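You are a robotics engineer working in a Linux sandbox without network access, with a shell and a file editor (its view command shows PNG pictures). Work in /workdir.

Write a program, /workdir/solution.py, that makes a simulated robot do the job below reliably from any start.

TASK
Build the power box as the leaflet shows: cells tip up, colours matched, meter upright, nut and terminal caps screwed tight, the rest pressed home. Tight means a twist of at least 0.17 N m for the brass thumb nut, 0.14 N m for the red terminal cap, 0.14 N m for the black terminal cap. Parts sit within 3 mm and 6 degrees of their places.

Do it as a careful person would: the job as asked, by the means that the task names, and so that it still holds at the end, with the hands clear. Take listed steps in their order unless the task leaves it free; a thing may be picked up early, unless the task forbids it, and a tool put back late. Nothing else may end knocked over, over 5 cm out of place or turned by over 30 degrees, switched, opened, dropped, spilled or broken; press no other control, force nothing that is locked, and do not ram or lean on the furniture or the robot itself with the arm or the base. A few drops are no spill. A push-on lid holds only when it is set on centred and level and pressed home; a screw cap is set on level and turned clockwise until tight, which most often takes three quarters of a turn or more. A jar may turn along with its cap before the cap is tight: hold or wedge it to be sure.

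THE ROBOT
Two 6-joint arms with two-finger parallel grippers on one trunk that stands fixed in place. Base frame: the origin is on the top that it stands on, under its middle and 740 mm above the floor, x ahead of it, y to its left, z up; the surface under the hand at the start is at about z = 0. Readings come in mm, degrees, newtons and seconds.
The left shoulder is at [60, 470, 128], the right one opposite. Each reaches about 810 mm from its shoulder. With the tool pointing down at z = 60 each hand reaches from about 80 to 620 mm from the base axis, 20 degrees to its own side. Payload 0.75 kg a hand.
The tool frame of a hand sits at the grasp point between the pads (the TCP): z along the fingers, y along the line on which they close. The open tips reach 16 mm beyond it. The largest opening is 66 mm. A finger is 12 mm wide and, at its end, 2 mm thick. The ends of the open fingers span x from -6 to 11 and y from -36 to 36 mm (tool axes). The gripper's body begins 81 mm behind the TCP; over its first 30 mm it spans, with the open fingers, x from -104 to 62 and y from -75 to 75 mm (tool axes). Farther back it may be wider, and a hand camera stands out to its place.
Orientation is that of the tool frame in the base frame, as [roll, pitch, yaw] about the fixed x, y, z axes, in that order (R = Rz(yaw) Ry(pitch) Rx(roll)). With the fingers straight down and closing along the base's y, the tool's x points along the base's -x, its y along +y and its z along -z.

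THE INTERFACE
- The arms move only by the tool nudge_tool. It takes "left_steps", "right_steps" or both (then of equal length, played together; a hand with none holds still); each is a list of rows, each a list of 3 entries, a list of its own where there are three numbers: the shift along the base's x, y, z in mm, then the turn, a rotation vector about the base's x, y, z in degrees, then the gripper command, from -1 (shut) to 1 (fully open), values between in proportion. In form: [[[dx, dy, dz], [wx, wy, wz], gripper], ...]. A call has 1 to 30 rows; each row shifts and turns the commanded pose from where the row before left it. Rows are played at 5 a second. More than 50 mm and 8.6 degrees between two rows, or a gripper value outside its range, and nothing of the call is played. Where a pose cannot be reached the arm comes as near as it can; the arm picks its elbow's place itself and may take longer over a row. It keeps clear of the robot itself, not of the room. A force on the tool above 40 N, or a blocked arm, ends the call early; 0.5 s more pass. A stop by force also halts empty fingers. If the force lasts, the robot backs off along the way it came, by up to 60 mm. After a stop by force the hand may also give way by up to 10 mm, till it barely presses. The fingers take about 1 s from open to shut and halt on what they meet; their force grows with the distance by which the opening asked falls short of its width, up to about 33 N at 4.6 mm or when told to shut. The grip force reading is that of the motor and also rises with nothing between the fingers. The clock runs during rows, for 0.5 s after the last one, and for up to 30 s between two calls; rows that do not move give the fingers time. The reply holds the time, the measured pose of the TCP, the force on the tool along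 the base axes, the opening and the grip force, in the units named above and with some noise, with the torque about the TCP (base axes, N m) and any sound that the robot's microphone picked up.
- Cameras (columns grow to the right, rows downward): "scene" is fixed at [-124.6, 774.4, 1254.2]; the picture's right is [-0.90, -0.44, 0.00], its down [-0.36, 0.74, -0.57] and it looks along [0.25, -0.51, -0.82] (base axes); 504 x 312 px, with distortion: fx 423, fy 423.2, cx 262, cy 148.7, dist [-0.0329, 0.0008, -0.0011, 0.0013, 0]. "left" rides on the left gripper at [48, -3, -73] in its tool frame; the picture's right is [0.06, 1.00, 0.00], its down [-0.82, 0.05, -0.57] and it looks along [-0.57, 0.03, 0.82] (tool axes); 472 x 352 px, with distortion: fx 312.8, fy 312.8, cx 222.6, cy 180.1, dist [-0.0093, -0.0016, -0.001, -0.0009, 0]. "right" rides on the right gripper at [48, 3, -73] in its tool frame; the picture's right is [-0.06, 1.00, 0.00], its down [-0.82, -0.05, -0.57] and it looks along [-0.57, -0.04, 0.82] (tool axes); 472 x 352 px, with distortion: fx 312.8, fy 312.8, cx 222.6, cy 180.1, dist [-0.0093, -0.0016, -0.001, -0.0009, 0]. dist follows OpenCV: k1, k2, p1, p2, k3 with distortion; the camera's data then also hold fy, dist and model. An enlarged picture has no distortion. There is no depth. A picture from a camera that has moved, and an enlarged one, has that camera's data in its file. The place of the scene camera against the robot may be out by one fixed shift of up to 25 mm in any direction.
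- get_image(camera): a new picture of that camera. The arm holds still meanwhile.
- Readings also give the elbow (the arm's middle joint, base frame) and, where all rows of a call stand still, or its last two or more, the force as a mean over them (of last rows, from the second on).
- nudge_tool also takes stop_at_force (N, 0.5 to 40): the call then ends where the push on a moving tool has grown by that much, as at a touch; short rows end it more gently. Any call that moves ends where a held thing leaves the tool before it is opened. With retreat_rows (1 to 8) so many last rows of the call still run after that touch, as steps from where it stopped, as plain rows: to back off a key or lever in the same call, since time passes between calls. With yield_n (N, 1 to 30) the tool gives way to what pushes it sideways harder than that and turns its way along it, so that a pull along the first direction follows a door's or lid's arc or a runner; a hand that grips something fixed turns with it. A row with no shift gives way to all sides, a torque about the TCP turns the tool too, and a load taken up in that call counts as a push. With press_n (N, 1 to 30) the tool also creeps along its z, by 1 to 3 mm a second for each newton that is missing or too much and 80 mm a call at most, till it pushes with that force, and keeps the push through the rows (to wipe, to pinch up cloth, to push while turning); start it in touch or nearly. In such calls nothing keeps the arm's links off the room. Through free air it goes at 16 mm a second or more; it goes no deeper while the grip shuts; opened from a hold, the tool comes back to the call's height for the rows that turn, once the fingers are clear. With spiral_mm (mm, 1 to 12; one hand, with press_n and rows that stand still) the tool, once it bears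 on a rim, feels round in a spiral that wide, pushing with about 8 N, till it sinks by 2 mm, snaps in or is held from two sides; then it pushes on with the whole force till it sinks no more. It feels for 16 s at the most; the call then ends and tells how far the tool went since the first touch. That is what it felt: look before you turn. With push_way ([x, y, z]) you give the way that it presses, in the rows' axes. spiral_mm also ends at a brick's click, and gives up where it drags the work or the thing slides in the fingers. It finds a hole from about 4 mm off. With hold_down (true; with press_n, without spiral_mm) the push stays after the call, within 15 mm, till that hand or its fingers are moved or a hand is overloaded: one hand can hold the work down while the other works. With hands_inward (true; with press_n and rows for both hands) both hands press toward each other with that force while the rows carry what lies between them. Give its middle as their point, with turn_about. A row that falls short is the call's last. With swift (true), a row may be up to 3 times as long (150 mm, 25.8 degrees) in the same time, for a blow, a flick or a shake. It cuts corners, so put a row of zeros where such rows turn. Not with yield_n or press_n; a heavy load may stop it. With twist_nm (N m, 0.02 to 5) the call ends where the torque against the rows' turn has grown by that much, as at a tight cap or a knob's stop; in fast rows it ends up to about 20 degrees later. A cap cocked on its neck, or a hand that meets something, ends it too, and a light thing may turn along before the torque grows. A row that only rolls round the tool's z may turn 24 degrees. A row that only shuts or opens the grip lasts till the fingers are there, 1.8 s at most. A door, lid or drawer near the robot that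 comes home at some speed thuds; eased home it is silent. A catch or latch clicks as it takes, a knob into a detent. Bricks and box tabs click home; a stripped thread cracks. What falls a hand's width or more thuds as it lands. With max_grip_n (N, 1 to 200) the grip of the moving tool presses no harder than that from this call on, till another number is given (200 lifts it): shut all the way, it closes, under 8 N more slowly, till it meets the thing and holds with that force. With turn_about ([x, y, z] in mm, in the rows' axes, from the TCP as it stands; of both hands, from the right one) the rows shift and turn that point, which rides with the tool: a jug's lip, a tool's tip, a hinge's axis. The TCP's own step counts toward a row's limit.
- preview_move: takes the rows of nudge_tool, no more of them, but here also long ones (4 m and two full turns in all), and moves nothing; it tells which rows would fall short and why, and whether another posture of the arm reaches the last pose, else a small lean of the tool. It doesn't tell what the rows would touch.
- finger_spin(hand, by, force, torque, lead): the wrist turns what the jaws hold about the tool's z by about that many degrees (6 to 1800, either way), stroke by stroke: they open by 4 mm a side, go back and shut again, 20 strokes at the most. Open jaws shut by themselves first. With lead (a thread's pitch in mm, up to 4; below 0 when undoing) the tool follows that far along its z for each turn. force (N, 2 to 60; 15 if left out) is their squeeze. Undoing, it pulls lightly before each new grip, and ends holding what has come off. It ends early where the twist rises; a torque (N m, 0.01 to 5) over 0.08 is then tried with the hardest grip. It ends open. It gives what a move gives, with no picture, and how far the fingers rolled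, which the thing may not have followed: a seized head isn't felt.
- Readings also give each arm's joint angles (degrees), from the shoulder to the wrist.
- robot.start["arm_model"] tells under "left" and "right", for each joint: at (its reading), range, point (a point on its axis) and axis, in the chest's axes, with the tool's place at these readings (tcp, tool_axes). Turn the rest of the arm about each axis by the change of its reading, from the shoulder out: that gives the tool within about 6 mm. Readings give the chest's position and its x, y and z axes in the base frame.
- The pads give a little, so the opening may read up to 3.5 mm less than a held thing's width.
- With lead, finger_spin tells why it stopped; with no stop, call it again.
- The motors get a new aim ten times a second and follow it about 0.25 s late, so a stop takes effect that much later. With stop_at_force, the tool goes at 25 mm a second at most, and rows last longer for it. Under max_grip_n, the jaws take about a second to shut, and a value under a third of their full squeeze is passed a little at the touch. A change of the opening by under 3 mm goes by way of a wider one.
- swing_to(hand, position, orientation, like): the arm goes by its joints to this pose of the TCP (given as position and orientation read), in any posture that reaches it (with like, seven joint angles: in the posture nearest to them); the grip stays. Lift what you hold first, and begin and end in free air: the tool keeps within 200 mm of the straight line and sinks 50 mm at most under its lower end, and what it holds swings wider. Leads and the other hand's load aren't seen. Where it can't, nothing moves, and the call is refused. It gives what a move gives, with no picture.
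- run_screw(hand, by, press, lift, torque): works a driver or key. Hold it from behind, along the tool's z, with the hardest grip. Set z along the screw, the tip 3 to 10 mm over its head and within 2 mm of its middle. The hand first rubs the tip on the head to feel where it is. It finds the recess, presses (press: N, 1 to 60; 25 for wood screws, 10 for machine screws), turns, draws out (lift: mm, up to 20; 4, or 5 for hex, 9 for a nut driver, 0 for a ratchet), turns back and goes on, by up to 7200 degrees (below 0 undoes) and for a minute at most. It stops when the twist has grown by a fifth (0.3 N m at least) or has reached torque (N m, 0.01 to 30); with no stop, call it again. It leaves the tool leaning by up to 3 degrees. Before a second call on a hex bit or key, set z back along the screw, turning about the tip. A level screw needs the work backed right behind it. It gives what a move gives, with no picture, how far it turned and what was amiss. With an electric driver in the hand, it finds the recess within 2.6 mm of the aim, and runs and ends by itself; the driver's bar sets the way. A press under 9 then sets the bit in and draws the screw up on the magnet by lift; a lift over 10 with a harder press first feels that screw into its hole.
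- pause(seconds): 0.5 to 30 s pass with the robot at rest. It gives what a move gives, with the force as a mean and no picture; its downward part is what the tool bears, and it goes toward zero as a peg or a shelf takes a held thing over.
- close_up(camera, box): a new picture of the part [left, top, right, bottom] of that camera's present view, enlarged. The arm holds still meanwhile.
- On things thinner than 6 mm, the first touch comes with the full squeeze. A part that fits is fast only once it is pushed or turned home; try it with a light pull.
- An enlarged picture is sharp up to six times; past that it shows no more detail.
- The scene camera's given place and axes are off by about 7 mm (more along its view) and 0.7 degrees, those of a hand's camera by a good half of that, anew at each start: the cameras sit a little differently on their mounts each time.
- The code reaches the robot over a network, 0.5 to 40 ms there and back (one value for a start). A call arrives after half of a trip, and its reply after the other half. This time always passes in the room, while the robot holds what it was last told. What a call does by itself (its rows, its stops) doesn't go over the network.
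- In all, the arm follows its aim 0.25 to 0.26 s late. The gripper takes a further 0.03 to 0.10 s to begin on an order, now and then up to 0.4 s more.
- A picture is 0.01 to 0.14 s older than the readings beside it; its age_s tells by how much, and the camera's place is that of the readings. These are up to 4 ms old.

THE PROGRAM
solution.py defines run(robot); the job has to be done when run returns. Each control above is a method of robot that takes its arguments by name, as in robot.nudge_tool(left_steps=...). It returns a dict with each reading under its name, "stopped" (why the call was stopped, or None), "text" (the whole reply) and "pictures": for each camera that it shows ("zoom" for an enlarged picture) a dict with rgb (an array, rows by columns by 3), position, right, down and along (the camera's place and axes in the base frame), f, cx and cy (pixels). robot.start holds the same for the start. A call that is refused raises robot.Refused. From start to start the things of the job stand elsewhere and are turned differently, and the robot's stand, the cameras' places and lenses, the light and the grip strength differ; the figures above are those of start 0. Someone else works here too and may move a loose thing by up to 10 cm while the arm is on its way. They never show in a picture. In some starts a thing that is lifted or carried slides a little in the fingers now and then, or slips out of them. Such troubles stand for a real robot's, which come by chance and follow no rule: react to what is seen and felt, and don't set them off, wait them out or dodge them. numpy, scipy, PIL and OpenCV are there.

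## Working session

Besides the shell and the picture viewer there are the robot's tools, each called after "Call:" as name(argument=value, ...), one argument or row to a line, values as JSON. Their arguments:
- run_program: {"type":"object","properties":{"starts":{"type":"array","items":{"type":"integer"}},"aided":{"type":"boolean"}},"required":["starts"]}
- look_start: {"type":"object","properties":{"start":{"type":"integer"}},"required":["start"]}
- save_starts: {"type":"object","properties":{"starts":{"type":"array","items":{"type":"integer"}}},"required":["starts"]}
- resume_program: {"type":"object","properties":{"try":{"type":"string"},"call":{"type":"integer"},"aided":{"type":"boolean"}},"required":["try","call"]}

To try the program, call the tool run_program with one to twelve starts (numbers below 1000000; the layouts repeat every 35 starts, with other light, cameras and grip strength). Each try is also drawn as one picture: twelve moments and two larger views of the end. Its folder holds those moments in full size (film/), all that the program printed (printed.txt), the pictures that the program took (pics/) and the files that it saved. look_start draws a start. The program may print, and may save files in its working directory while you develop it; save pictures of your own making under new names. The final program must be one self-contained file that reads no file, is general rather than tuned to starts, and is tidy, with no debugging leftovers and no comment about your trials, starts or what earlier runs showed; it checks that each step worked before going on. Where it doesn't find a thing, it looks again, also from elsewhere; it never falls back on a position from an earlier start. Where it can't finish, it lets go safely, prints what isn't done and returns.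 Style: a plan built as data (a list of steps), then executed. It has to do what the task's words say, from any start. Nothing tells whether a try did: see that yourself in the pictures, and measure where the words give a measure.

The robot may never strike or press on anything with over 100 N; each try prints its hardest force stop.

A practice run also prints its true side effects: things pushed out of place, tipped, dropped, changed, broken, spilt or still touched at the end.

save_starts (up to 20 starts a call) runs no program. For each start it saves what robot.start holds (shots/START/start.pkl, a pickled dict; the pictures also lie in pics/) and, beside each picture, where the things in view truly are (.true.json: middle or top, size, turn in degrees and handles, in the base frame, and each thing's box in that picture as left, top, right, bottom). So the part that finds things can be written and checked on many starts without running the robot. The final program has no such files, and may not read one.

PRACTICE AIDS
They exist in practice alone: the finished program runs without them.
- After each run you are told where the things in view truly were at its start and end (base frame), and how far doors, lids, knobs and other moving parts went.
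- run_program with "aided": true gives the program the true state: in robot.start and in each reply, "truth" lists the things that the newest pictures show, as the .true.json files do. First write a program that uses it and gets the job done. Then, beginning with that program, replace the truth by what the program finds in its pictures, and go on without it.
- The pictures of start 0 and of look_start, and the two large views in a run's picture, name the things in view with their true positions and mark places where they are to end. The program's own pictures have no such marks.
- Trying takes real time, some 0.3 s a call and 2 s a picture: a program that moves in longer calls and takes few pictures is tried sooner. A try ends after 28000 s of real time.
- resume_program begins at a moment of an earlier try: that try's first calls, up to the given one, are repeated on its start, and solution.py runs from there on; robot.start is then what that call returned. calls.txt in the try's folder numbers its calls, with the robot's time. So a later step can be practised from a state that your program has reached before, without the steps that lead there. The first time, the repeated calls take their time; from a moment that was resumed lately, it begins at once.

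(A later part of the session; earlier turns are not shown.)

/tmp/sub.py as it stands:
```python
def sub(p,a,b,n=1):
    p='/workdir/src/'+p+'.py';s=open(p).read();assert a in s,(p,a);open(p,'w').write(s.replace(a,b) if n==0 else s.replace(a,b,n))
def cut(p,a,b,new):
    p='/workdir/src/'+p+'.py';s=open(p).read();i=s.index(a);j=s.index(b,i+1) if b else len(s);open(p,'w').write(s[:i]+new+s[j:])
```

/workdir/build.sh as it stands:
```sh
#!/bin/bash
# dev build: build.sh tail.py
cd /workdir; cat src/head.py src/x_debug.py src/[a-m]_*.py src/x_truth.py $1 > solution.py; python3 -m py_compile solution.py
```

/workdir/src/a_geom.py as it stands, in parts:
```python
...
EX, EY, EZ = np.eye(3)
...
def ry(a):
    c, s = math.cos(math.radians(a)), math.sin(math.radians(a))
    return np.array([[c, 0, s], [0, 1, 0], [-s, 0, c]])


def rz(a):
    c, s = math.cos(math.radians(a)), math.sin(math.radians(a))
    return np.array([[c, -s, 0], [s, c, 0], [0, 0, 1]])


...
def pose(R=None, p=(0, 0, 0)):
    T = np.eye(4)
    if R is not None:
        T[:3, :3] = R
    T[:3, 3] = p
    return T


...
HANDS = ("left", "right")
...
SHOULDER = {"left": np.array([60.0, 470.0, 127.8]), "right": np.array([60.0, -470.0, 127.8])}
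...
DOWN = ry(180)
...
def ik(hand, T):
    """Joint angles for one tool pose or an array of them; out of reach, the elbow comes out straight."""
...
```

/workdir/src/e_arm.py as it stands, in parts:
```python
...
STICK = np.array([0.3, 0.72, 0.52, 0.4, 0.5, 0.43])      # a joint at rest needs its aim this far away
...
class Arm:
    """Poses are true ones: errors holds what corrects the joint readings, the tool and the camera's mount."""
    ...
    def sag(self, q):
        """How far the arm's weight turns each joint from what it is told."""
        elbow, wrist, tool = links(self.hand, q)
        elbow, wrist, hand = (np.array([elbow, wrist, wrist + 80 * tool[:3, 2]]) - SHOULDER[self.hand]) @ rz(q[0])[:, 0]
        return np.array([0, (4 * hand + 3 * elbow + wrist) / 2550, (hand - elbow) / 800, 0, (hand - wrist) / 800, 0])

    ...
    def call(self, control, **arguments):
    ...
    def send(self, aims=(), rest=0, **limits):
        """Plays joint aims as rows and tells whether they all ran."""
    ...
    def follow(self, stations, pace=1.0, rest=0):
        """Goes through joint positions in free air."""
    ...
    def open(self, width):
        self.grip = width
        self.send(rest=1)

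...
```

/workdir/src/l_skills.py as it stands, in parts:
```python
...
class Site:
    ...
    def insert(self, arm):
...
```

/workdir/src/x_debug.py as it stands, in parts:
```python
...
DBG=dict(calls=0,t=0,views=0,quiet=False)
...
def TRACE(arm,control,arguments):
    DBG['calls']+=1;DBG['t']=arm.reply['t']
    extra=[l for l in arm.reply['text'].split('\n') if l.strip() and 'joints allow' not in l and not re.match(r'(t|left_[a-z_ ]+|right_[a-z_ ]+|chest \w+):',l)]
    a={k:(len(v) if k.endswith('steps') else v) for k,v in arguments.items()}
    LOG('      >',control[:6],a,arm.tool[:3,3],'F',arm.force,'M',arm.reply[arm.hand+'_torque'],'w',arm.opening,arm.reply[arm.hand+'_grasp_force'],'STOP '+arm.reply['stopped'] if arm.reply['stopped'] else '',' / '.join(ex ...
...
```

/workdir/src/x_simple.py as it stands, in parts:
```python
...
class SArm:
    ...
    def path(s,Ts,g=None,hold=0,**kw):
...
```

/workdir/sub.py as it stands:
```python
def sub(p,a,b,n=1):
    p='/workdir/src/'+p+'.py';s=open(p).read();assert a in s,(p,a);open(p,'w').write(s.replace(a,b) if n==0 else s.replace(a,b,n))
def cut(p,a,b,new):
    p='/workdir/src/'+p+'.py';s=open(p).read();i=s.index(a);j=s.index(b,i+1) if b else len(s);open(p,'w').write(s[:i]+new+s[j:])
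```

```bash
cd /workdir && grep -n -B6 "STOP" runs/021_start3/log.txt | grep -v settle | sed -E 's/ +/ /g' | cut -c1-260 | head -60
```

```text
107- 115 110.0 > nudge_ {'left_steps': 3} [314.83 -44.46 103.15] F [-9.1 20.1 -3.5] M [-0.3, 0.01, -0.03] w 17.1 21.5 
108- 116 110.9 > nudge_ {'left_steps': 2} [313.33 -43.86 102.18] F [-6.6 14.8 -2.5] M [-0.24, -0.22, -0.07] w 17.1 20.6 
109- 116 110.9 SUNK cell -3.26 [-0.7 1.3 20.8 | 0.2 -0.6 -0.2]
110- 117 111.8 > nudge_ {'left_steps': 2} [312.33 -43.35 103.29] F [-4.2 9.4 -2. ] M [-0.17, -0.17, 0.0] w 17.1 21.7 
111- 117 111.8 pushed 3 [-0.1 2.8 21.9 | 0.6 -0.7 -0.2]
112- 118 112.7 > nudge_ {'left_steps': 1} [312.7 -44.72 112.54] F [ 3.5 -7.3 2.4] M [0.29, 0.03, 0.04] w 17.1 21.8 
113: 119 122.8 > nudge_ {'left_steps': 10, 'press_n': 8, 'spiral_mm': 4, 'push_way': [0, 0, -1]} [318.41 -43.17 73.99] F [-5.6 13.1 -4.1] M [-0.25, -0.23, -0.03] w 17.5 20.9 STOP stopped in row 10 (left hand): it sank and bears again, or is held from two sides
--
340- 261 227.9 > nudge_ {'right_steps': 4} [373.75 -70.58 100.64] F [-10.8 -11.4 3.5] M [0.24, -0.1, -0.08] w 17.1 20.5 
341- 262 228.8 > nudge_ {'right_steps': 2} [373.86 -70.39 100.64] F [-1.4 -2.7 8.6] M [-0.25, 0.29, 0.14] w 17.1 21.0 
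342- 262 228.8 SUNK cell -2.76 [2.2 -1.1 20.3 | 0.0 -0.1 -0.8]
343- 263 229.7 > nudge_ {'right_steps': 2} [373.98 -70.39 100.67] F [-8. -8.9 3.1] M [0.23, -0.13, -0.06] w 17.1 20.8 
344- 263 229.7 pushed 3 [2.3 -1.1 20.3 | 0.1 -0.2 -0.9]
345- 264 230.4 > nudge_ {'right_steps': 1} [374.51 -69.61 100.28] F [-3.2 -3.3 -1.4] M [-0.04, -0.02, 0.02] w 17.1 21.0 
346: 265 246.8 > nudge_ {'right_steps': 10, 'press_n': 8, 'spiral_mm': 4, 'push_way': [0, 0, -1]} [379.18 -64.58 92.95] F [5.1 4.8 3.7] M [-0.38, 0.19, 0.1] w 17.1 20.9 STOP stopped in row 10 (right hand): it sank and bears again, or is held from two sides; th
--
496- 361 353.1 SUNK cell -4.81 [1.9 1.0 22.3 | 0.3 -0.3 0.2]
497- 362 354.0 > nudge_ {'left_steps': 2} [369.55 -15.63 109.72] F [ 17.1 -26.3 5.6] M [0.23, 0.25, -0.02] w 17.1 21.1 
498- 362 354.0 pushed 3 [3.7 2.3 19.0 | 0.5 -0.7 0.1]
499- 363 354.9 > nudge_ {'left_steps': 2} [368.05 -13.44 110.87] F [-5.9 9.1 -4.5] M [-0.32, -0.1, -0.02] w 17.1 21.5 
500- 363 354.9 pushed 3 [6.4 4.2 20.1 | 0.8 -1.1 0.1]
501- 364 355.6 > nudge_ {'left_steps': 1} [368.25 -12.54 114.96] F [ 17. -26.8 3.4] M [0.19, 0.26, -0.02] w 17.1 21.3 
502: 365 365.4 > nudge_ {'left_steps': 10, 'press_n': 8, 'spiral_mm': 4, 'push_way': [0, 0, -1]} [368.48 -13.69 100.33] F [-6.9 10.8 -3.2] M [-0.19, -0.01, -0.01] w 17.1 20.8 STOP stopped in row 10 (left hand): it sank and bears again, or is held from two side
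503- 365 365.4 spiralled [2.6 1.0 9.6 | -1.6 1.8 -0.2]
504- 366 366.4 > nudge_ {'left_steps': 2} [370.01 -19.08 103.78] F [-12.3 19.6 -3.8] M [-0.26, -0.11, 0.01] w 17.1 21.1 
505- 366 366.4 pushed 3 [-1.7 0.6 13.0 | -0.4 1.0 -0.0]
506- 367 367.1 > nudge_ {'left_steps': 1} [370.8 -20.77 105.05] F [ 2.2 -3.1 -6.3] M [-0.19, -0.23, 0.02] w 17.1 21.1 
507: 368 379.2 > nudge_ {'left_steps': 10, 'press_n': 8, 'spiral_mm': 4, 'push_way': [0, 0, -1]} [371.6 -20.08 74.54] F [ 9.9 -17.2 6.7] M [0.34, 0.39, 0.05] w 17.1 20.9 STOP stopped in row 10 (left hand): it sank and bears again, or is held from two sides; th
--
569- 408 408.8 > nudge_ {'right_steps': 2} [343.97 -42.95 130.27] F [ 9.8 14. 1.9] M [-0.24, 0.25, 0.02] w 59.3 21.1 
570- 409 409.7 > nudge_ {'right_steps': 2} [343.14 -44.22 128.47] F [ 7.9 11.6 -0.7] M [0.24, -0.24, 0.05] w 59.3 21.1 
571- 409 409.7 SUNK plate -0.23 [-1.2 0.3 21.2 | 0.0 0.5 0.2]
572- 410 410.7 > nudge_ {'right_steps': 2} [342.69 -45.8 128.32] F [ 9.7 17.1 1.8] M [-0.09, 0.21, -0.02] w 59.3 20.7 
573- 410 410.7 pushed 3 [-3.0 0.7 21.1 | 0.1 0.9 0.2]
574- 411 411.4 > nudge_ {'right_steps': 1} [341.96 -46.42 134. ] F [ 8.2 13.6 -1.6] M [-0.09, 0.17, -0.03] w 59.3 20.5 
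575: 412 417.9 > nudge_ {'right_steps': 10, 'press_n': 8, 'spiral_mm': 4, 'push_way': [0, 0, -1]} [341.92 -44.12 113.06] F [-3.3 -4.4 -1.2] M [0.29, -0.2, 0.0] w 59.3 21.4 STOP stopped in row 10 (right hand): it sank and bears again, or is held from two sides;
576- 412 417.9 spiralled [-0.5 0.9 5.8 | -1.7 -2.0 0.1]
577- 413 418.9 > nudge_ {'right_steps': 2} [342.3 -43.99 114.65] F [ -8.7 -13.9 -3.9] M [0.22, -0.26, 0.03] w 59.3 20.7 
578- 413 418.9 pushed 3 [-0.8 0.9 7.4 | -0.6 -0.6 0.1]
579- 414 419.6 > nudge_ {'right_steps': 1} [343.03 -43. 116.48] F [ 8. 12.7 -1.9] M [-0.25, 0.25, -0.01] w 59.3 20.5 
580: 415 430.1 > nudge_ {'right_steps': 10, 'press_n': 8, 'spiral_mm': 4, 'push_way': [0, 0, -1]} [343.15 -42.46 109.2 ] F [-5.6 -7.4 -2.2] M [0.25, -0.29, 0.05] w 59.7 20.8 STOP stopped in row 10 (right hand): it sank and bears again, or is held from two side
--
660- 468 468.4 > nudge_ {'right_steps': 1} [344.55 -41.85 117.69] F [ -7.6 -12.1 6.7] M [0.13, -0.27, 0.05] w 34.6 0.1 
662- 469 469.1 > nudge_ {'right_steps': 1} [344.66 -41.46 117.58] F [-0.3 1. 14.6] M [-0.48, 0.1, 0.02] w 34.6 0.7 
663- 470 470.2 > nudge_ {'right_steps': 1} [344.37 -40.96 117.2 ] F [ 0. 0.3 12.1] M [-0.29, 0.15, -0.08] w 23.6 20.8 
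664- 471 470.9 > nudge_ {'right_steps': 1} [344.37 -40.96 117.2 ] F [ 0.2 0.6 11.6] M [-0.19, 0.06, -0.02] w 23.6 20.6 
665: 472 472.1 > nudge_ {'right_steps': 15, 'twist_nm': 0.06} [345.37 -42.02 117.68] F [-3.9 -6.6 -2. ] M [0.23, -0.01, -0.04] w 23.6 20.9 STOP stopped in row 3 (right hand): the torque grew by the amount asked; the commanded pose is now the measured one stopp
--
744- 527 515.6 > nudge_ {'left_steps': 4} [371.41 16.49 63.9 ] F [-3.9 6.8 7.6] M [0.29, 0.14, -0.05] w 28.1 20.8 
745- 528 516.5 > nudge_ {'left_steps': 2} [371.6 16.49 63.59] F [ 6.1 -9.2 9.8] M [0.09, 0.01, -0.08] w 28.1 20.5 
746- 528 516.5 SUNK red fuse -0.62 [1.1 0.6 11.6 | -0.3 0.5 -0.2]
747- 529 517.5 > nudge_ {'left_steps': 2} [371.69 16.58 63.58] F [ 10. -13.9 10.3] M [0.19, 0.12, -0.09] w 28.1 21.2 
748- 529 517.5 pushed 3 [1.1 0.6 11.6 | -0.3 0.7 -0.1]
749- 530 518.2 > nudge_ {'left_steps': 1} [371.79 16.47 63.67] F [ 10.1 -14.7 4.5] M [0.3, 0.15, -0.06] w 28.1 20.7 
750: 531 522.5 > nudge_ {'left_steps': 10, 'press_n': 8, 'spiral_mm': 4, 'push_way': [0, 0, -1]} [372.53 15.89 54.08] F [-0.7 0.8 1. ] M [-0.12, -0.09, 0.06] w 28.1 20.6 STOP stopped in row 10 (left hand): it sank and bears again, or is held from two sides; th
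--
796- 560 544.8 > nudge_ {'left_steps': 4} [373.9 31.17 65.1 ] F [-1.6 3.1 6.6] M [0.23, 0.22, 0.02] w 28.1 21.2 
797- 561 545.7 > nudge_ {'left_steps': 2} [373.9 31.27 63.8 ] F [-0.4 1.2 9.7] M [0.14, 0.06, -0.04] w 28.1 21.0 
798- 561 545.7 SUNK blue fuse 2.24 [0.8 0.4 8.8 | 0.2 -0.1 0.1]
799- 562 546.6 > nudge_ {'left_steps': 2} [373.9 31.27 63.51] F [-6.8 10.1 5.2] M [-0.38, -0.18, 0.01] w 28.1 21.2 
```

```bash
cd /workdir && sed -n 72,122p runs/021_start3/log.txt | sed -E 's/ +/ /g' | cut -c1-230; grep -n "STOP" runs/021_start3/log.txt | grep -v -E "sank|torque grew|spiral" | sed -E 's/ +/ /g' | cut -c1-420 | head -5; sed -n 110,120p runs/021_start3/calls.txt
```

```text
 88 88.0 travel left [-56.89 -18. 82.59 16.31 113.31 101.38] level 0 slack 12.0
 89 91.9 > nudge_ {'left_steps': 7} [231.57 302.39 371.06] F [ 5.7 -5.7 7.1] M [0.02, -0.09, 0.0] w 66.1 0.1 
 95 91.9 survey 9 ['nut 0.66 186,0', 'blue fuse 0.73 234,96', 'cell 0.59 268,267', 'relay 0.83 320,234', 'yellow fuse 0.65 395,240', 'red fuse 0.73 286,398', 'wider nut 0.72 400,556', 'relay 0.72 469,347', 'knob 0.77 320,-263', 'o
 95 91.9 ===== 0 cell
 95 91.9 route cell 31 [('left', '[45.4 109.5 61.8 | -179.2 9.4 104.5]', '[314.0 -42.1 81.9 | 180.0 9.0 177.3]')]
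 95 91.9 travel left [-93.44 -0.38 116.21 1.93 53.73 -17.55] level 0 slack 5.22
 96 96.3 > nudge_ {'left_steps': 12} [ 46.65 109.15 100.75] F [ 0. -0.6 5.6] M [0.37, -0.11, -0.02] w 30.0 0.0 
 97 96.3 locate cell view 68 0.72 1.0 known 0.66 best cell 0.78 [ 1.1 0.8 1.31 0.03 -1.21 0.21]
 98 97.1 > nudge_ {'left_steps': 1} [ 46.44 109.96 92.91] F [-1. -0.8 4. ] M [0.37, 0.07, 0.06] w 30.0 0.0 
 99 98.4 > nudge_ {'left_steps': 4} [ 46.77 111.47 65.24] F [-0.3 -1.5 5.5] M [0.38, 0.05, 0.06] w 30.0 0.0 
 99 98.4 settle [-0.94 -1.24 -2.1 -0.11 0.07 -0.03]
 100 99.1 > nudge_ {'left_steps': 1} [ 45.34 110.47 61.71] F [0.1 5.6 2.3] M [0.32, -0.13, -0.03] w 30.0 0.1 
 100 99.1 settle [ 0.54 -0.24 1.43 -0.14 -0.24 -0.17]
 101 99.1 between view 69 0.67 1.0 [-0.27 -0.5 -1.28 -0.03 -0.09 -0.97]
 102 100.2 > nudge_ {'left_steps': 1} [ 45.75 109.96 61.7 ] F [0.3 0.9 3.3] M [0.34, 0.02, 0.06] w 17.1 20.9 
 102 100.2 gripped 17.1 of 18
 102 100.2 travel left [-66.51 41.27 37.29 7.7 90.25 -62.91] level 130 slack 4.09
 103 103.8 > nudge_ {'left_steps': 15} [314.43 -39.74 187.93] F [ 4.7 -11.7 6.4] M [0.33, 0.04, 0.02] w 17.1 21.4 
 104 103.8 sight view 70 0.68 607 [ 0.66 -0.1 0.45 0.25 -0.09 0.11] [345.7 7.6 0.7 | -0.1 -0.3 87.4]
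 104 103.8 travel left [-66.44 47.11 36.63 7.59 91.25 -62.83] level 0 slack 1.46
 105 105.2 > nudge_ {'left_steps': 4} [311.47 -41.49 127.45] F [-7.9 17.4 -3.7] M [-0.32, -0.08, -0.07] w 17.1 20.7 
 106 105.2 sight view 71 0.69 760 [-0.15 -0.19 -0.21 0.01 -0.06 0.01] [345.5 7.4 0.5 | -0.1 -0.3 87.4]
 107 105.2 gauge view 72 0.51 137 [ 0.2 0.72 -0.61 -0.42 -0.14 1.06] loose 0.5 [ 0.24 0.7 -0.77 -0.58 -0.21 0.16]
 108 106.1 > nudge_ {'left_steps': 1} [313.26 -46.28 126.85] F [-8.6 20.2 -4.8] M [0.12, -0.06, 0.02] w 17.1 20.7 
 109 107.2 > nudge_ {'left_steps': 3} [313.55 -44.46 100.76] F [ 8.7 -19.2 3.3] M [0.26, 0.22, -0.01] w 17.1 20.9 
 110 107.2 gauge view 73 0.62 137 [ 0.06 -0.11 -0.09 0.01 0.01 -0.04] loose 0.62 [ 0.06 -0.11 -0.1 0.01 0.01 -0.01]
 111 107.2 sight view 74 0.64 609 [-0.05 -0.03 0.13 -0.02 -0.03 -0. ] [345.5 7.3 0.7 | -0.2 -0.2 87.4]
 111 107.2 settle [ 1.31 1.53 0. -0.45 -0.15 0.27]
 112 108.2 > nudge_ {'left_steps': 1} [314.94 -42.77 101.89] F [ 6.4 -13.7 -3.5] M [-0.31, -0.03, -0.05] w 17.1 20.8 
 112 108.2 settle [-0.69 -0.84 0. -0.88 0.36 -0.13]
 113 108.9 > nudge_ {'left_steps': 1} [314.74 -43.27 102.07] F [ 1.7 -5.8 -1.6] M [0.27, 0.0, 0.03] w 17.1 21.2 
 113 108.9 settle [-0.36 -0.04 0. -0.6 0.24 -0.08]
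 113 108.9 over [-0.4 -0.6 20.6 | -0.4 -0.3 0.1]
 114 108.9 witness over 75
 114 108.9 TRUTH cell [-0.45 -0.66 19. ] yaw -175.0 tilt 1 [40.0, 105.0] carrier [347.0, 4.0, 53.0] 87.0
 115 110.0 > nudge_ {'left_steps': 3} [314.83 -44.46 103.15] F [-9.1 20.1 -3.5] M [-0.3, 0.01, -0.03] w 17.1 21.5 
 116 110.9 > nudge_ {'left_steps': 2} [313.33 -43.86 102.18] F [-6.6 14.8 -2.5] M [-0.24, -0.22, -0.07] w 17.1 20.6 
 116 110.9 SUNK cell -3.26 [-0.7 1.3 20.8 | 0.2 -0.6 -0.2]
 117 111.8 > nudge_ {'left_steps': 2} [312.33 -43.35 103.29] F [-4.2 9.4 -2. ] M [-0.17, -0.17, 0.0] w 17.1 21.7 
 117 111.8 pushed 3 [-0.1 2.8 21.9 | 0.6 -0.7 -0.2]
 118 112.7 > nudge_ {'left_steps': 1} [312.7 -44.72 112.54] F [ 3.5 -7.3 2.4] M [0.29, 0.03, 0.04] w 17.1 21.8 
 119 122.8 > nudge_ {'left_steps': 10, 'press_n': 8, 'spiral_mm': 4, 'push_way': [0, 0, -1]} [318.41 -43.17 73.99] F [-5.6 13.1 -4.1] M [-0.25, -0.23, -0.03] w 17.5 20.9 STOP stopped in row 10 (left hand): it sank and bears again,
 119 122.8 spiralled [-1.2 -4.3 -7.4 | -0.5 0.6 -0.1]
 120 123.7 > nudge_ {'left_steps': 2} [318.3 -42.86 78.4 ] F [-4.4 11.8 -5.5] M [-0.29, -0.22, -0.04] w 17.1 21.2 
 120 123.7 pushed 3 [-0.7 -3.9 -3.0 | -0.3 0.5 -0.1]
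 121 124.7 > nudge_ {'left_steps': 2} [317.99 -42.55 80.71] F [-2.5 5.3 -6. ] M [-0.37, -0.23, -0.02] w 17.1 21.1 
 121 124.7 pushed 3 [-0.2 -3.6 -0.7 | -0.3 0.3 -0.1]
 122 125.4 > nudge_ {'left_steps': 1} [318.57 -43.32 87.8 ] F [-3.3 8.4 -6.4] M [-0.22, -0.01, -0.06] w 17.1 21.0 
 123 125.4 gauge view 76 0.35 113 [ 4.31 0.41 -1.34 -0.13 0.62 0.38] loose 0.63 [ 3.46 0.24 -9.01 -0.05 2.73 -0.03]
 124 125.4 sight view 77 0.63 511 [-0.01 -0.13 -0.13 0.04 -0.06 0.07] [345.4 7.3 0.6 | -0.2 -0.3 87.5]
 124 125.4 entered [-0.6 0.7 14.9 | 2.4 0.5 -0.1] []
1245: 841 804.3 > nudge_ {'right_steps': 12} [ 239.11 -261.8 85.18] F [1.8 2.3 3.6] M [-0.23, 0.13, -0.22] w 34.6 21.6 STOP stopped in row 4 (right hand): the arm was blocked (upper arm on something outside); the commanded pose is now the measured one the right upper arm leant on something, up to 43 N / hardest press of base, trunk or arm so far: 38 N / stops so far: 1 / stopped in row 4 (right hand): the arm was blo
1247: 842 805.5 > nudge_ {'right_steps': 4} [ 238.18 -262.78 92.2 ] F [ 0.3 -0.8 2. ] M [-0.24, 0.13, -0.2] w 34.6 21.4 STOP stopped in row 4 (right hand): the force on the tool passed its limit at 40 N (the readings are from after the stop); the commanded pose is now the measured one the right upper arm leant on something, up to 54 N / hardest press of base, trunk or arm so far: 54 N / stops so far: 2, the hardest a
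1249: 843 806.8 > nudge_ {'right_steps': 4} [ 229.79 -258.69 102.31] F [ 4.3 17.2 -4.7] M [-0.08, 0.09, -0.06] w 34.6 20.9 STOP stopped in row 4 (right hand): the arm was blocked (upper arm on something outside); the commanded pose is now the measured one the right upper arm leant on something, up to 48 N / hardest press of base, trunk or arm so far: 54 N / stops so far: 3, the hardest at 40 N / stopped in row 4 (rig
1251: 844 808.2 > nudge_ {'right_steps': 4} [ 218.47 -252.99 116.87] F [ 5.4 18.9 -5.5] M [0.2, -0.07, 0.03] w 34.6 20.8 STOP stopped in row 4 (right hand): the force on the tool passed its limit at 40 N (the readings are from after the stop); the commanded pose is now the measured one the right upper arm leant on something, up to 48 N / hardest press of base, trunk or arm so far: 54 N / stops so far: 4, the hardest 
1253: 845 809.7 > nudge_ {'right_steps': 4} [ 226.84 -254.08 139.75] F [ 2.2 6.6 -0.4] M [-0.08, 0.14, -0.08] w 34.6 20.9 STOP stopped in row 4 (right hand): the arm was blocked (upper arm on something outside); the commanded pose is now the measured one the right upper arm leant on something, up to 48 N / hardest press of base, trunk or arm so far: 54 N / stops so far: 5, the hardest at 40 N / stopped in row 4 (righ
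110 107.2 s close_up
111 107.3 s close_up
112 108.2 s nudge_tool
113 108.9 s nudge_tool
114 108.9 s close_up
115 110.0 s nudge_tool
116 110.9 s nudge_tool
117 111.8 s nudge_tool
118 112.7 s nudge_tool
119 122.8 s nudge_tool
120 123.7 s nudge_tool
```

```bash
cd /workdir
python3 - <<'E'
import sys; sys.path.insert(0,'/workdir')
from sub import *
sub('x_debug',"    a={k:(len(v)","""    with open('trace.pkl','ab') as f: pickle.dump(dict(call=DBG['calls'],hand=arm.hand,control=control,args=arguments,aim=arm.aim.copy(),q=arm.q.copy(),held=arm.held and arm.held.kind.name,tag=DBG.get('tag'),reply={k:v for k,v in arm.reply.items() if k not in('pictures','truth')}),f)
    a={k:(len(v)""")
E
cat > /tmp/tail.py <<'E'
def run(robot):
    rng=np.random.default_rng(int(abs(robot.start['left_position'][0])*10))
    pickle.dump({k:v for k,v in robot.start.items() if k not in('pictures','truth')},open('start.pkl','wb'))
    arms=[Arm(robot,h) for h in HANDS]
    for a in arms:
        a.anchor=lambda before:None
        a.aim=a.q+a.sag(a.q)
        a.follow([a.home])
    a=arms[int(rng.integers(2))]
    for r,lean in ((560,14),(500,5),(400,0),(300,0)):
        az=-a.side*rng.uniform(55,65);p=SHOULDER[a.hand]*[1,1,0]+rz(az)[:,0]*r+EZ*185
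        q=ik(a.hand,pose(rz(az)@ry(-lean-8*(r>450))@DOWN@rz(rng.uniform(-90,90)),p))
        DBG['tag']='go';a.follow([q]);a.send(rest=1)
        for i in range(14):
            DBG['tag']='up';a.follow([q+rng.normal(0,1,6)*[1,.3,1,1,1,2]-[0,rng.uniform(1,5),0,0,0,0]],pace=.5)
            DBG['tag']='down';a.follow([q+rng.normal(0,.3,6)],pace=rng.choice([.1,.3,.6]))
            if i%4==0: DBG['tag']='rest';a.send(rest=2)
            for _ in range(3):
                DBG['tag']='small';n=rng.choice([1,1,3]);a.send(np.linspace(a.aim,a.q+rng.normal(0,1,6)*STICK*1.4*(rng.random(6)<.7),n+1)[1:])
    a.follow([a.home])
E
./build.sh /tmp/tail.py
```

```text
(no output)
```

Call:
run_program(
  starts=[1,3,4,5,9,10],
  aided=true,
)

```text
start 1: the program ran to its end; ended at 337 s after 307 calls; force stops 0; side effects: none; picture: runs/022_start1/film.png
truly, at the start (base frame, mm): power box base middle [352.0, 8.0, 53.0], turned -94.0 degrees; battery cell middle [474.0, 313.0, 33.0], turned -118.0 degrees; battery cell middle [137.0, 320.0, 33.0], turned 171.0 degrees; battery cell middle [591.0, 337.0, 33.0], turned -126.0 degrees; battery cell middle [247.0, 49.0, 33.0], turned -28.0 degrees; battery cell middle [451.0, -1.0, 33.0], turned -97.0 degrees; battery cell middle [153.0, 104.0, 33.0], turned -67.0 degrees; contact plate middle [212.0, -157.0, 14.0], turned -85.0 degrees; brass thumb nut middle [241.0, -70.0, 8.0], turned 137.0 degrees; red fuse middle [342.0, 391.0, 5.0], turned -109.0 degrees; blue fuse middle [199.0, 195.0, 17.0], turned -51.0 degrees; relay middle [456.0, -116.0, 18.0], turned -165.0 degrees; relay middle [198.0, 93.0, 18.0], turned -33.0 degrees; finned charger middle [159.0, -28.0, 8.0], turned -32.0 degrees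; power box hood middle [511.0, -340.0, 68.0], turned -96.0 degrees; volt meter middle [100.0, -266.0, 13.0], turned 14.0 degrees
truly, at the end (base frame, mm): power box base middle [352.0, 8.0, 53.0], turned -94.0 degrees; battery cell middle [474.0, 313.0, 33.0], turned -118.0 degrees; battery cell middle [137.0, 320.0, 33.0], turned 171.0 degrees; battery cell middle [591.0, 337.0, 33.0], turned -126.0 degrees; battery cell middle [247.0, 49.0, 33.0], turned -28.0 degrees; battery cell middle [451.0, -1.0, 33.0], turned -97.0 degrees; battery cell middle [153.0, 104.0, 33.0], turned -67.0 degrees; contact plate middle [212.0, -157.0, 14.0], turned -85.0 degrees; brass thumb nut middle [241.0, -70.0, 8.0], turned 137.0 degrees; red fuse middle [342.0, 391.0, 5.0], turned -109.0 degrees; blue fuse middle [199.0, 195.0, 17.0], turned -51.0 degrees; yellow fuse middle [155.0, 374.0, 17.0], turned -169.0 degrees; relay middle [456.0, -116.0, 18.0], turned -165.0 degrees; relay middle [198.0, 93.0, 18.0], turned -33.0 degrees; finned charger middle [159.0, -28.0, 8.0], turned -32.0 degrees; power box hood middle [511.0, -340.0, 68.0], turned -96.0 degrees

start 3: the program ran to its end; ended at 326 s after 307 calls; force stops 0; side effects: none; picture: runs/022_start3/film.png
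truly, at the start (base frame, mm): power box base middle [347.0, 4.0, 53.0], turned 87.0 degrees; battery cell middle [48.0, 105.0, 33.0], turned 110.0 degrees; battery cell middle [246.0, 30.0, 33.0], turned -178.0 degrees; battery cell middle [193.0, 133.0, 33.0], turned 162.0 degrees; battery cell middle [70.0, 173.0, 33.0], turned -2.0 degrees; contact plate middle [186.0, -151.0, 14.0], turned -104.0 degrees; brass thumb nut middle [189.0, -2.0, 8.0], turned 25.0 degrees; red fuse middle [290.0, 397.0, 17.0], turned -66.0 degrees; blue fuse middle [237.0, 95.0, 17.0], turned 77.0 degrees; yellow fuse middle [398.0, 238.0, 17.0], turned -6.0 degrees; relay middle [322.0, 232.0, 24.0], turned -33.0 degrees; relay middle [473.0, 346.0, 18.0], turned 62.0 degrees; finned charger middle [130.0, 91.0, 8.0], turned -3.0 degrees; power box hood middle [490.0, -238.0, 68.0], turned 173.0 degrees; volt meter middle [91.0, -210.0, 13.0], turned 160.0 degrees; charging outlet middle [242.0, -263.0, 13.0], turned -124.0 degrees
truly, at the end (base frame, mm): power box base middle [347.0, 4.0, 53.0], turned 87.0 degrees; battery cell middle [48.0, 105.0, 33.0], turned 110.0 degrees; battery cell middle [271.0, 265.0, 38.0], turned 32.0 degrees; battery cell middle [246.0, 30.0, 33.0], turned -178.0 degrees; battery cell middle [193.0, 133.0, 33.0], turned 162.0 degrees; battery cell middle [70.0, 173.0, 33.0], turned -2.0 degrees; battery cell middle [204.0, 323.0, 38.0], turned -28.0 degrees; contact plate middle [186.0, -151.0, 14.0], turned -104.0 degrees; brass thumb nut middle [189.0, -2.0, 8.0], turned 25.0 degrees; red fuse middle [290.0, 397.0, 17.0], turned -66.0 degrees; blue fuse middle [237.0, 95.0, 17.0], turned 77.0 degrees; yellow fuse middle [398.0, 238.0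, 17.0], turned -6.0 degrees; relay middle [322.0, 232.0, 24.0], turned -33.0 degrees; relay middle [473.0, 346.0, 18.0], turned 62.0 degrees; finned charger middle [130.0, 91.0, 8.0], turned -3.0 degrees; power box hood middle [490.0, -238.0, 68.0], turned 173.0 degrees

start 4: the program ran to its end; ended at 336 s after 307 calls; force stops 0; side effects: none; picture: runs/022_start4/film.png
truly, at the start (base frame, mm): power box base middle [343.0, -24.0, 53.0], turned -89.0 degrees; battery cell middle [276.0, 370.0, 33.0], turned 124.0 degrees; battery cell middle [386.0, 395.0, 33.0], turned -101.0 degrees; battery cell middle [296.0, 294.0, 38.0], turned 34.0 degrees; battery cell middle [332.0, 117.0, 9.0], turned 0.0 degrees; battery cell middle [160.0, 335.0, 33.0], turned -90.0 degrees; battery cell middle [382.0, 290.0, 38.0], turned 9.0 degrees; contact plate middle [263.0, -231.0, 14.0], turned -99.0 degrees; brass thumb nut middle [167.0, -322.0, 8.0], turned 157.0 degrees; red fuse middle [433.0, 209.0, 22.0], turned -123.0 degrees; blue fuse middle [481.0, 232.0, 17.0], turned -175.0 degrees; yellow fuse middle [206.0, 13.0, 17.0], turned -9.0 degrees; relay middle [164.0, 32.0, 18.0], turned 128.0 degrees; relay middle [453.0, 107.0, 18.0], turned 72.0 degrees; finned charger middle [453.0, 27.0, 8.0], turned 161.0 degrees; power box hood middle [495.0, -410.0, 68.0], turned -54.0 degrees
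truly, at the end (base frame, mm): power box base middle [343.0, -24.0, 53.0], turned -89.0 degrees; battery cell middle [276.0, 370.0, 33.0], turned 124.0 degrees; battery cell middle [386.0, 395.0, 33.0], turned -101.0 degrees; battery cell middle [296.0, 294.0, 38.0], turned 34.0 degrees; battery cell middle [332.0, 117.0, 9.0], turned 0.0 degrees; battery cell middle [160.0, 335.0, 33.0], turned -90.0 degrees; battery cell middle [382.0, 290.0, 38.0], turned 9.0 degrees; contact plate middle [263.0, -231.0, 14.0], turned -99.0 degrees; brass thumb nut middle [167.0, -322.0, 8.0], turned 157.0 degrees; red fuse middle [433.0, 209.0, 22.0], turned -123.0 degrees; blue fuse middle [481.0, 232.0, 17.0], turned -175.0 degrees; yellow fuse middle [206.0, 13.0, 17.0], turned -9.0 degrees; relay middle [164.0, 32.0, 18.0], turned 128.0 degrees; relay middle [453.0, 107.0, 18.0], turned 72.0 degrees; finned charger middle [453.0, 27.0, 8.0], turned 161.0 degrees; power box hood middle [495.0, -410.0, 68.0], turned -54.0 degrees

start 5: the program ran to its end; ended at 339 s after 307 calls; force stops 0; side effects: none; picture: runs/022_start5/film.png
truly, at the start (base frame, mm): power box base middle [273.0, -79.0, 53.0], turned -85.0 degrees; battery cell middle [119.0, 307.0, 33.0], turned 34.0 degrees; battery cell middle [238.0, 318.0, 9.0], turned 179.0 degrees; battery cell middle [51.0, 203.0, 33.0], turned 30.0 degrees; battery cell middle [382.0, 234.0, 38.0], turned 72.0 degrees; battery cell middle [167.0, 200.0, 33.0], turned -73.0 degrees; battery cell middle [129.0, 251.0, 33.0], turned -65.0 degrees; contact plate middle [246.0, -285.0, 14.0], turned -93.0 degrees; red fuse middle [397.0, 56.0, 17.0], turned 64.0 degrees; blue fuse middle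 [369.0, -18.0, 17.0], turned -1.0 degrees; yellow fuse middle [145.0, -83.0, 17.0], turned -63.0 degrees; relay middle [124.0, 16.0, 18.0], turned 122.0 degrees; relay middle [416.0, 8.0, 18.0], turned -174.0 degrees; finned charger middle [325.0, 334.0, 8.0], turned 115.0 degrees; power box hood middle [371.0, -326.0, 68.0], turned -82.0 degrees; volt meter middle [91.0, -122.0, 13.0], turned 11.0 degrees
truly, at the end (base frame, mm): power box base middle [273.0, -79.0, 53.0], turned -85.0 degrees; battery cell middle [119.0, 307.0, 33.0], turned 34.0 degrees; battery cell middle [238.0, 318.0, 9.0], turned 179.0 degrees; battery cell middle [51.0, 203.0, 33.0], turned 30.0 degrees; battery cell middle [382.0, 234.0, 38.0], turned 72.0 degrees; battery cell middle [167.0, 200.0, 33.0], turned -73.0 degrees; battery cell middle [129.0, 251.0, 33.0], turned -65.0 degrees; contact plate middle [246.0, -285.0, 14.0], turned -93.0 degrees; red fuse middle [397.0, 56.0, 17.0], turned 64.0 degrees; blue fuse middle [369.0, -18.0, 17.0], turned -1.0 degrees; yellow fuse middle [145.0, -83.0, 17.0], turned -63.0 degrees; relay middle [124.0, 16.0, 18.0], turned 122.0 degrees; relay middle [416.0, 8.0, 18.0], turned -174.0 degrees; finned charger middle [325.0, 334.0, 8.0], turned 115.0 degrees; power box hood middle [371.0, -326.0, 68.0], turned -82.0 degrees; volt meter middle [91.0, -122.0, 13.0], turned 11.0 degrees

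start 9: the program ran to its end; ended at 318 s after 307 calls; force stops 0; side effects: none; picture: runs/022_start9/film.png
truly, at the start (base frame, mm): power box base middle [345.0, 40.0, 53.0], turned -90.0 degrees; battery cell middle [495.0, 324.0, 33.0], turned -92.0 degrees; battery cell middle [253.0, 19.0, 33.0], turned -49.0 degrees; battery cell middle [155.0, 365.0, 33.0], turned -123.0 degrees; battery cell middle [246.0, 143.0, 33.0], turned -39.0 degrees; battery cell middle [197.0, -50.0, 33.0], turned -151.0 degrees; contact plate middle [282.0, -147.0, 14.0], turned -101.0 degrees; brass thumb nut middle [296.0, -265.0, 8.0], turned 13.0 degrees; red fuse middle [275.0, 412.0, 17.0], turned -179.0 degrees; blue fuse middle [484.0, 227.0, 17.0], turned -47.0 degrees; yellow fuse middle [209.0, 415.0, 17.0], turned 154.0 degrees; relay middle [442.0, 155.0, 18.0], turned -178.0 degrees; relay middle [355.0, 246.0, 23.0], turned 75.0 degrees; finned charger middle [471.0, 83.0, 8.0], turned 140.0 degrees; power box hood middle [405.0, -190.0, 68.0], turned -99.0 degrees; volt meter middle [340.0, -355.0, 13.0], turned -148.0 degrees
truly, at the end (base frame, mm): power box base middle [345.0, 40.0, 53.0], turned -90.0 degrees; battery cell middle [495.0, 324.0, 33.0], turned -92.0 degrees; battery cell middle [177.0, 46.0, 33.0], turned -39.0 degrees; battery cell middle [253.0, 19.0, 33.0], turned -49.0 degrees; battery cell middle [155.0, 365.0, 33.0], turned -123.0 degrees; battery cell middle [246.0, 143.0, 33.0], turned -39.0 degrees; battery cell middle [197.0, -50.0, 33.0], turned -151.0 degrees; contact plate middle [282.0, -147.0, 14.0], turned -101.0 degrees; brass thumb nut middle [296.0, -265.0, 8.0], turned 13.0 degrees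; red fuse middle [275.0, 412.0, 17.0], turned -179.0 degrees; blue fuse middle [484.0, 227.0, 17.0], turned -47.0 degrees; yellow fuse middle [209.0, 415.0, 17.0], turned 154.0 degrees; relay middle [442.0, 155.0, 18.0], turned -178.0 degrees; relay middle [355.0, 246.0, 23.0], turned 75.0 degrees; finned charger middle [471.0, 83.0, 8.0], turned 140.0 degrees; power box hood middle [405.0, -190.0, 68.0], turned -99.0 degrees

start 10: the program ran to its end; ended at 330 s after 307 calls; force stops 0; side effects: none; picture: runs/022_start10/film.png
truly, at the start (base frame, mm): power box base middle [239.0, -71.0, 53.0], turned -179.0 degrees; battery cell middle [551.0, 274.0, 33.0], turned -63.0 degrees; battery cell middle [116.0, 200.0, 33.0], turned 36.0 degrees; battery cell middle [314.0, 110.0, 33.0], turned 134.0 degrees; battery cell middle [488.0, 150.0, 33.0], turned 85.0 degrees; battery cell middle [207.0, 327.0, 33.0], turned 25.0 degrees; battery cell middle [383.0, 160.0, 38.0], turned 179.0 degrees; contact plate middle [250.0, -193.0, 14.0], turned -90.0 degrees; brass thumb nut middle [356.0, -184.0, 8.0], turned -156.0 degrees; red fuse middle [314.0, 45.0, 17.0], turned 109.0 degrees; blue fuse middle [92.0, 96.0, 17.0], turned -42.0 degrees; yellow fuse middle [301.0, 381.0, 17.0], turned 165.0 degrees; relay middle [432.0, -69.0, 18.0], turned 97.0 degrees; relay middle [358.0, 108.0, 18.0], turned -66.0 degrees; finned charger middle [178.0, 121.0, 8.0], turned -87.0 degrees; power box hood middle [472.0, -346.0, 68.0], turned -117.0 degrees
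truly, at the end (base frame, mm): power box base middle [239.0, -71.0, 53.0], turned -179.0 degrees; battery cell middle [551.0, 274.0, 33.0], turned -63.0 degrees; battery cell middle [116.0, 200.0, 33.0], turned 36.0 degrees; battery cell middle [314.0, 110.0, 33.0], turned 134.0 degrees; battery cell middle [488.0, 150.0, 33.0], turned 85.0 degrees; battery cell middle [207.0, 327.0, 33.0], turned 25.0 degrees; battery cell middle [383.0, 160.0, 38.0], turned 179.0 degrees; contact plate middle [250.0, -193.0, 14.0], turned -90.0 degrees; brass thumb nut middle [356.0, -184.0, 8.0], turned -156.0 degrees; red fuse middle [314.0, 45.0, 17.0], turned 109.0 degrees; blue fuse middle [92.0, 96.0, 17.0], turned -42.0 degrees; yellow fuse middle [301.0, 381.0, 17.0], turned 165.0 degrees; relay middle [432.0, -69.0, 18.0], turned 97.0 degrees; relay middle [358.0, 108.0, 18.0], turned -66.0 degrees; finned charger middle [178.0, 121.0, 8.0], turned -87.0 degrees; power box hood middle [472.0, -346.0, 68.0], turned -117.0 degrees
```

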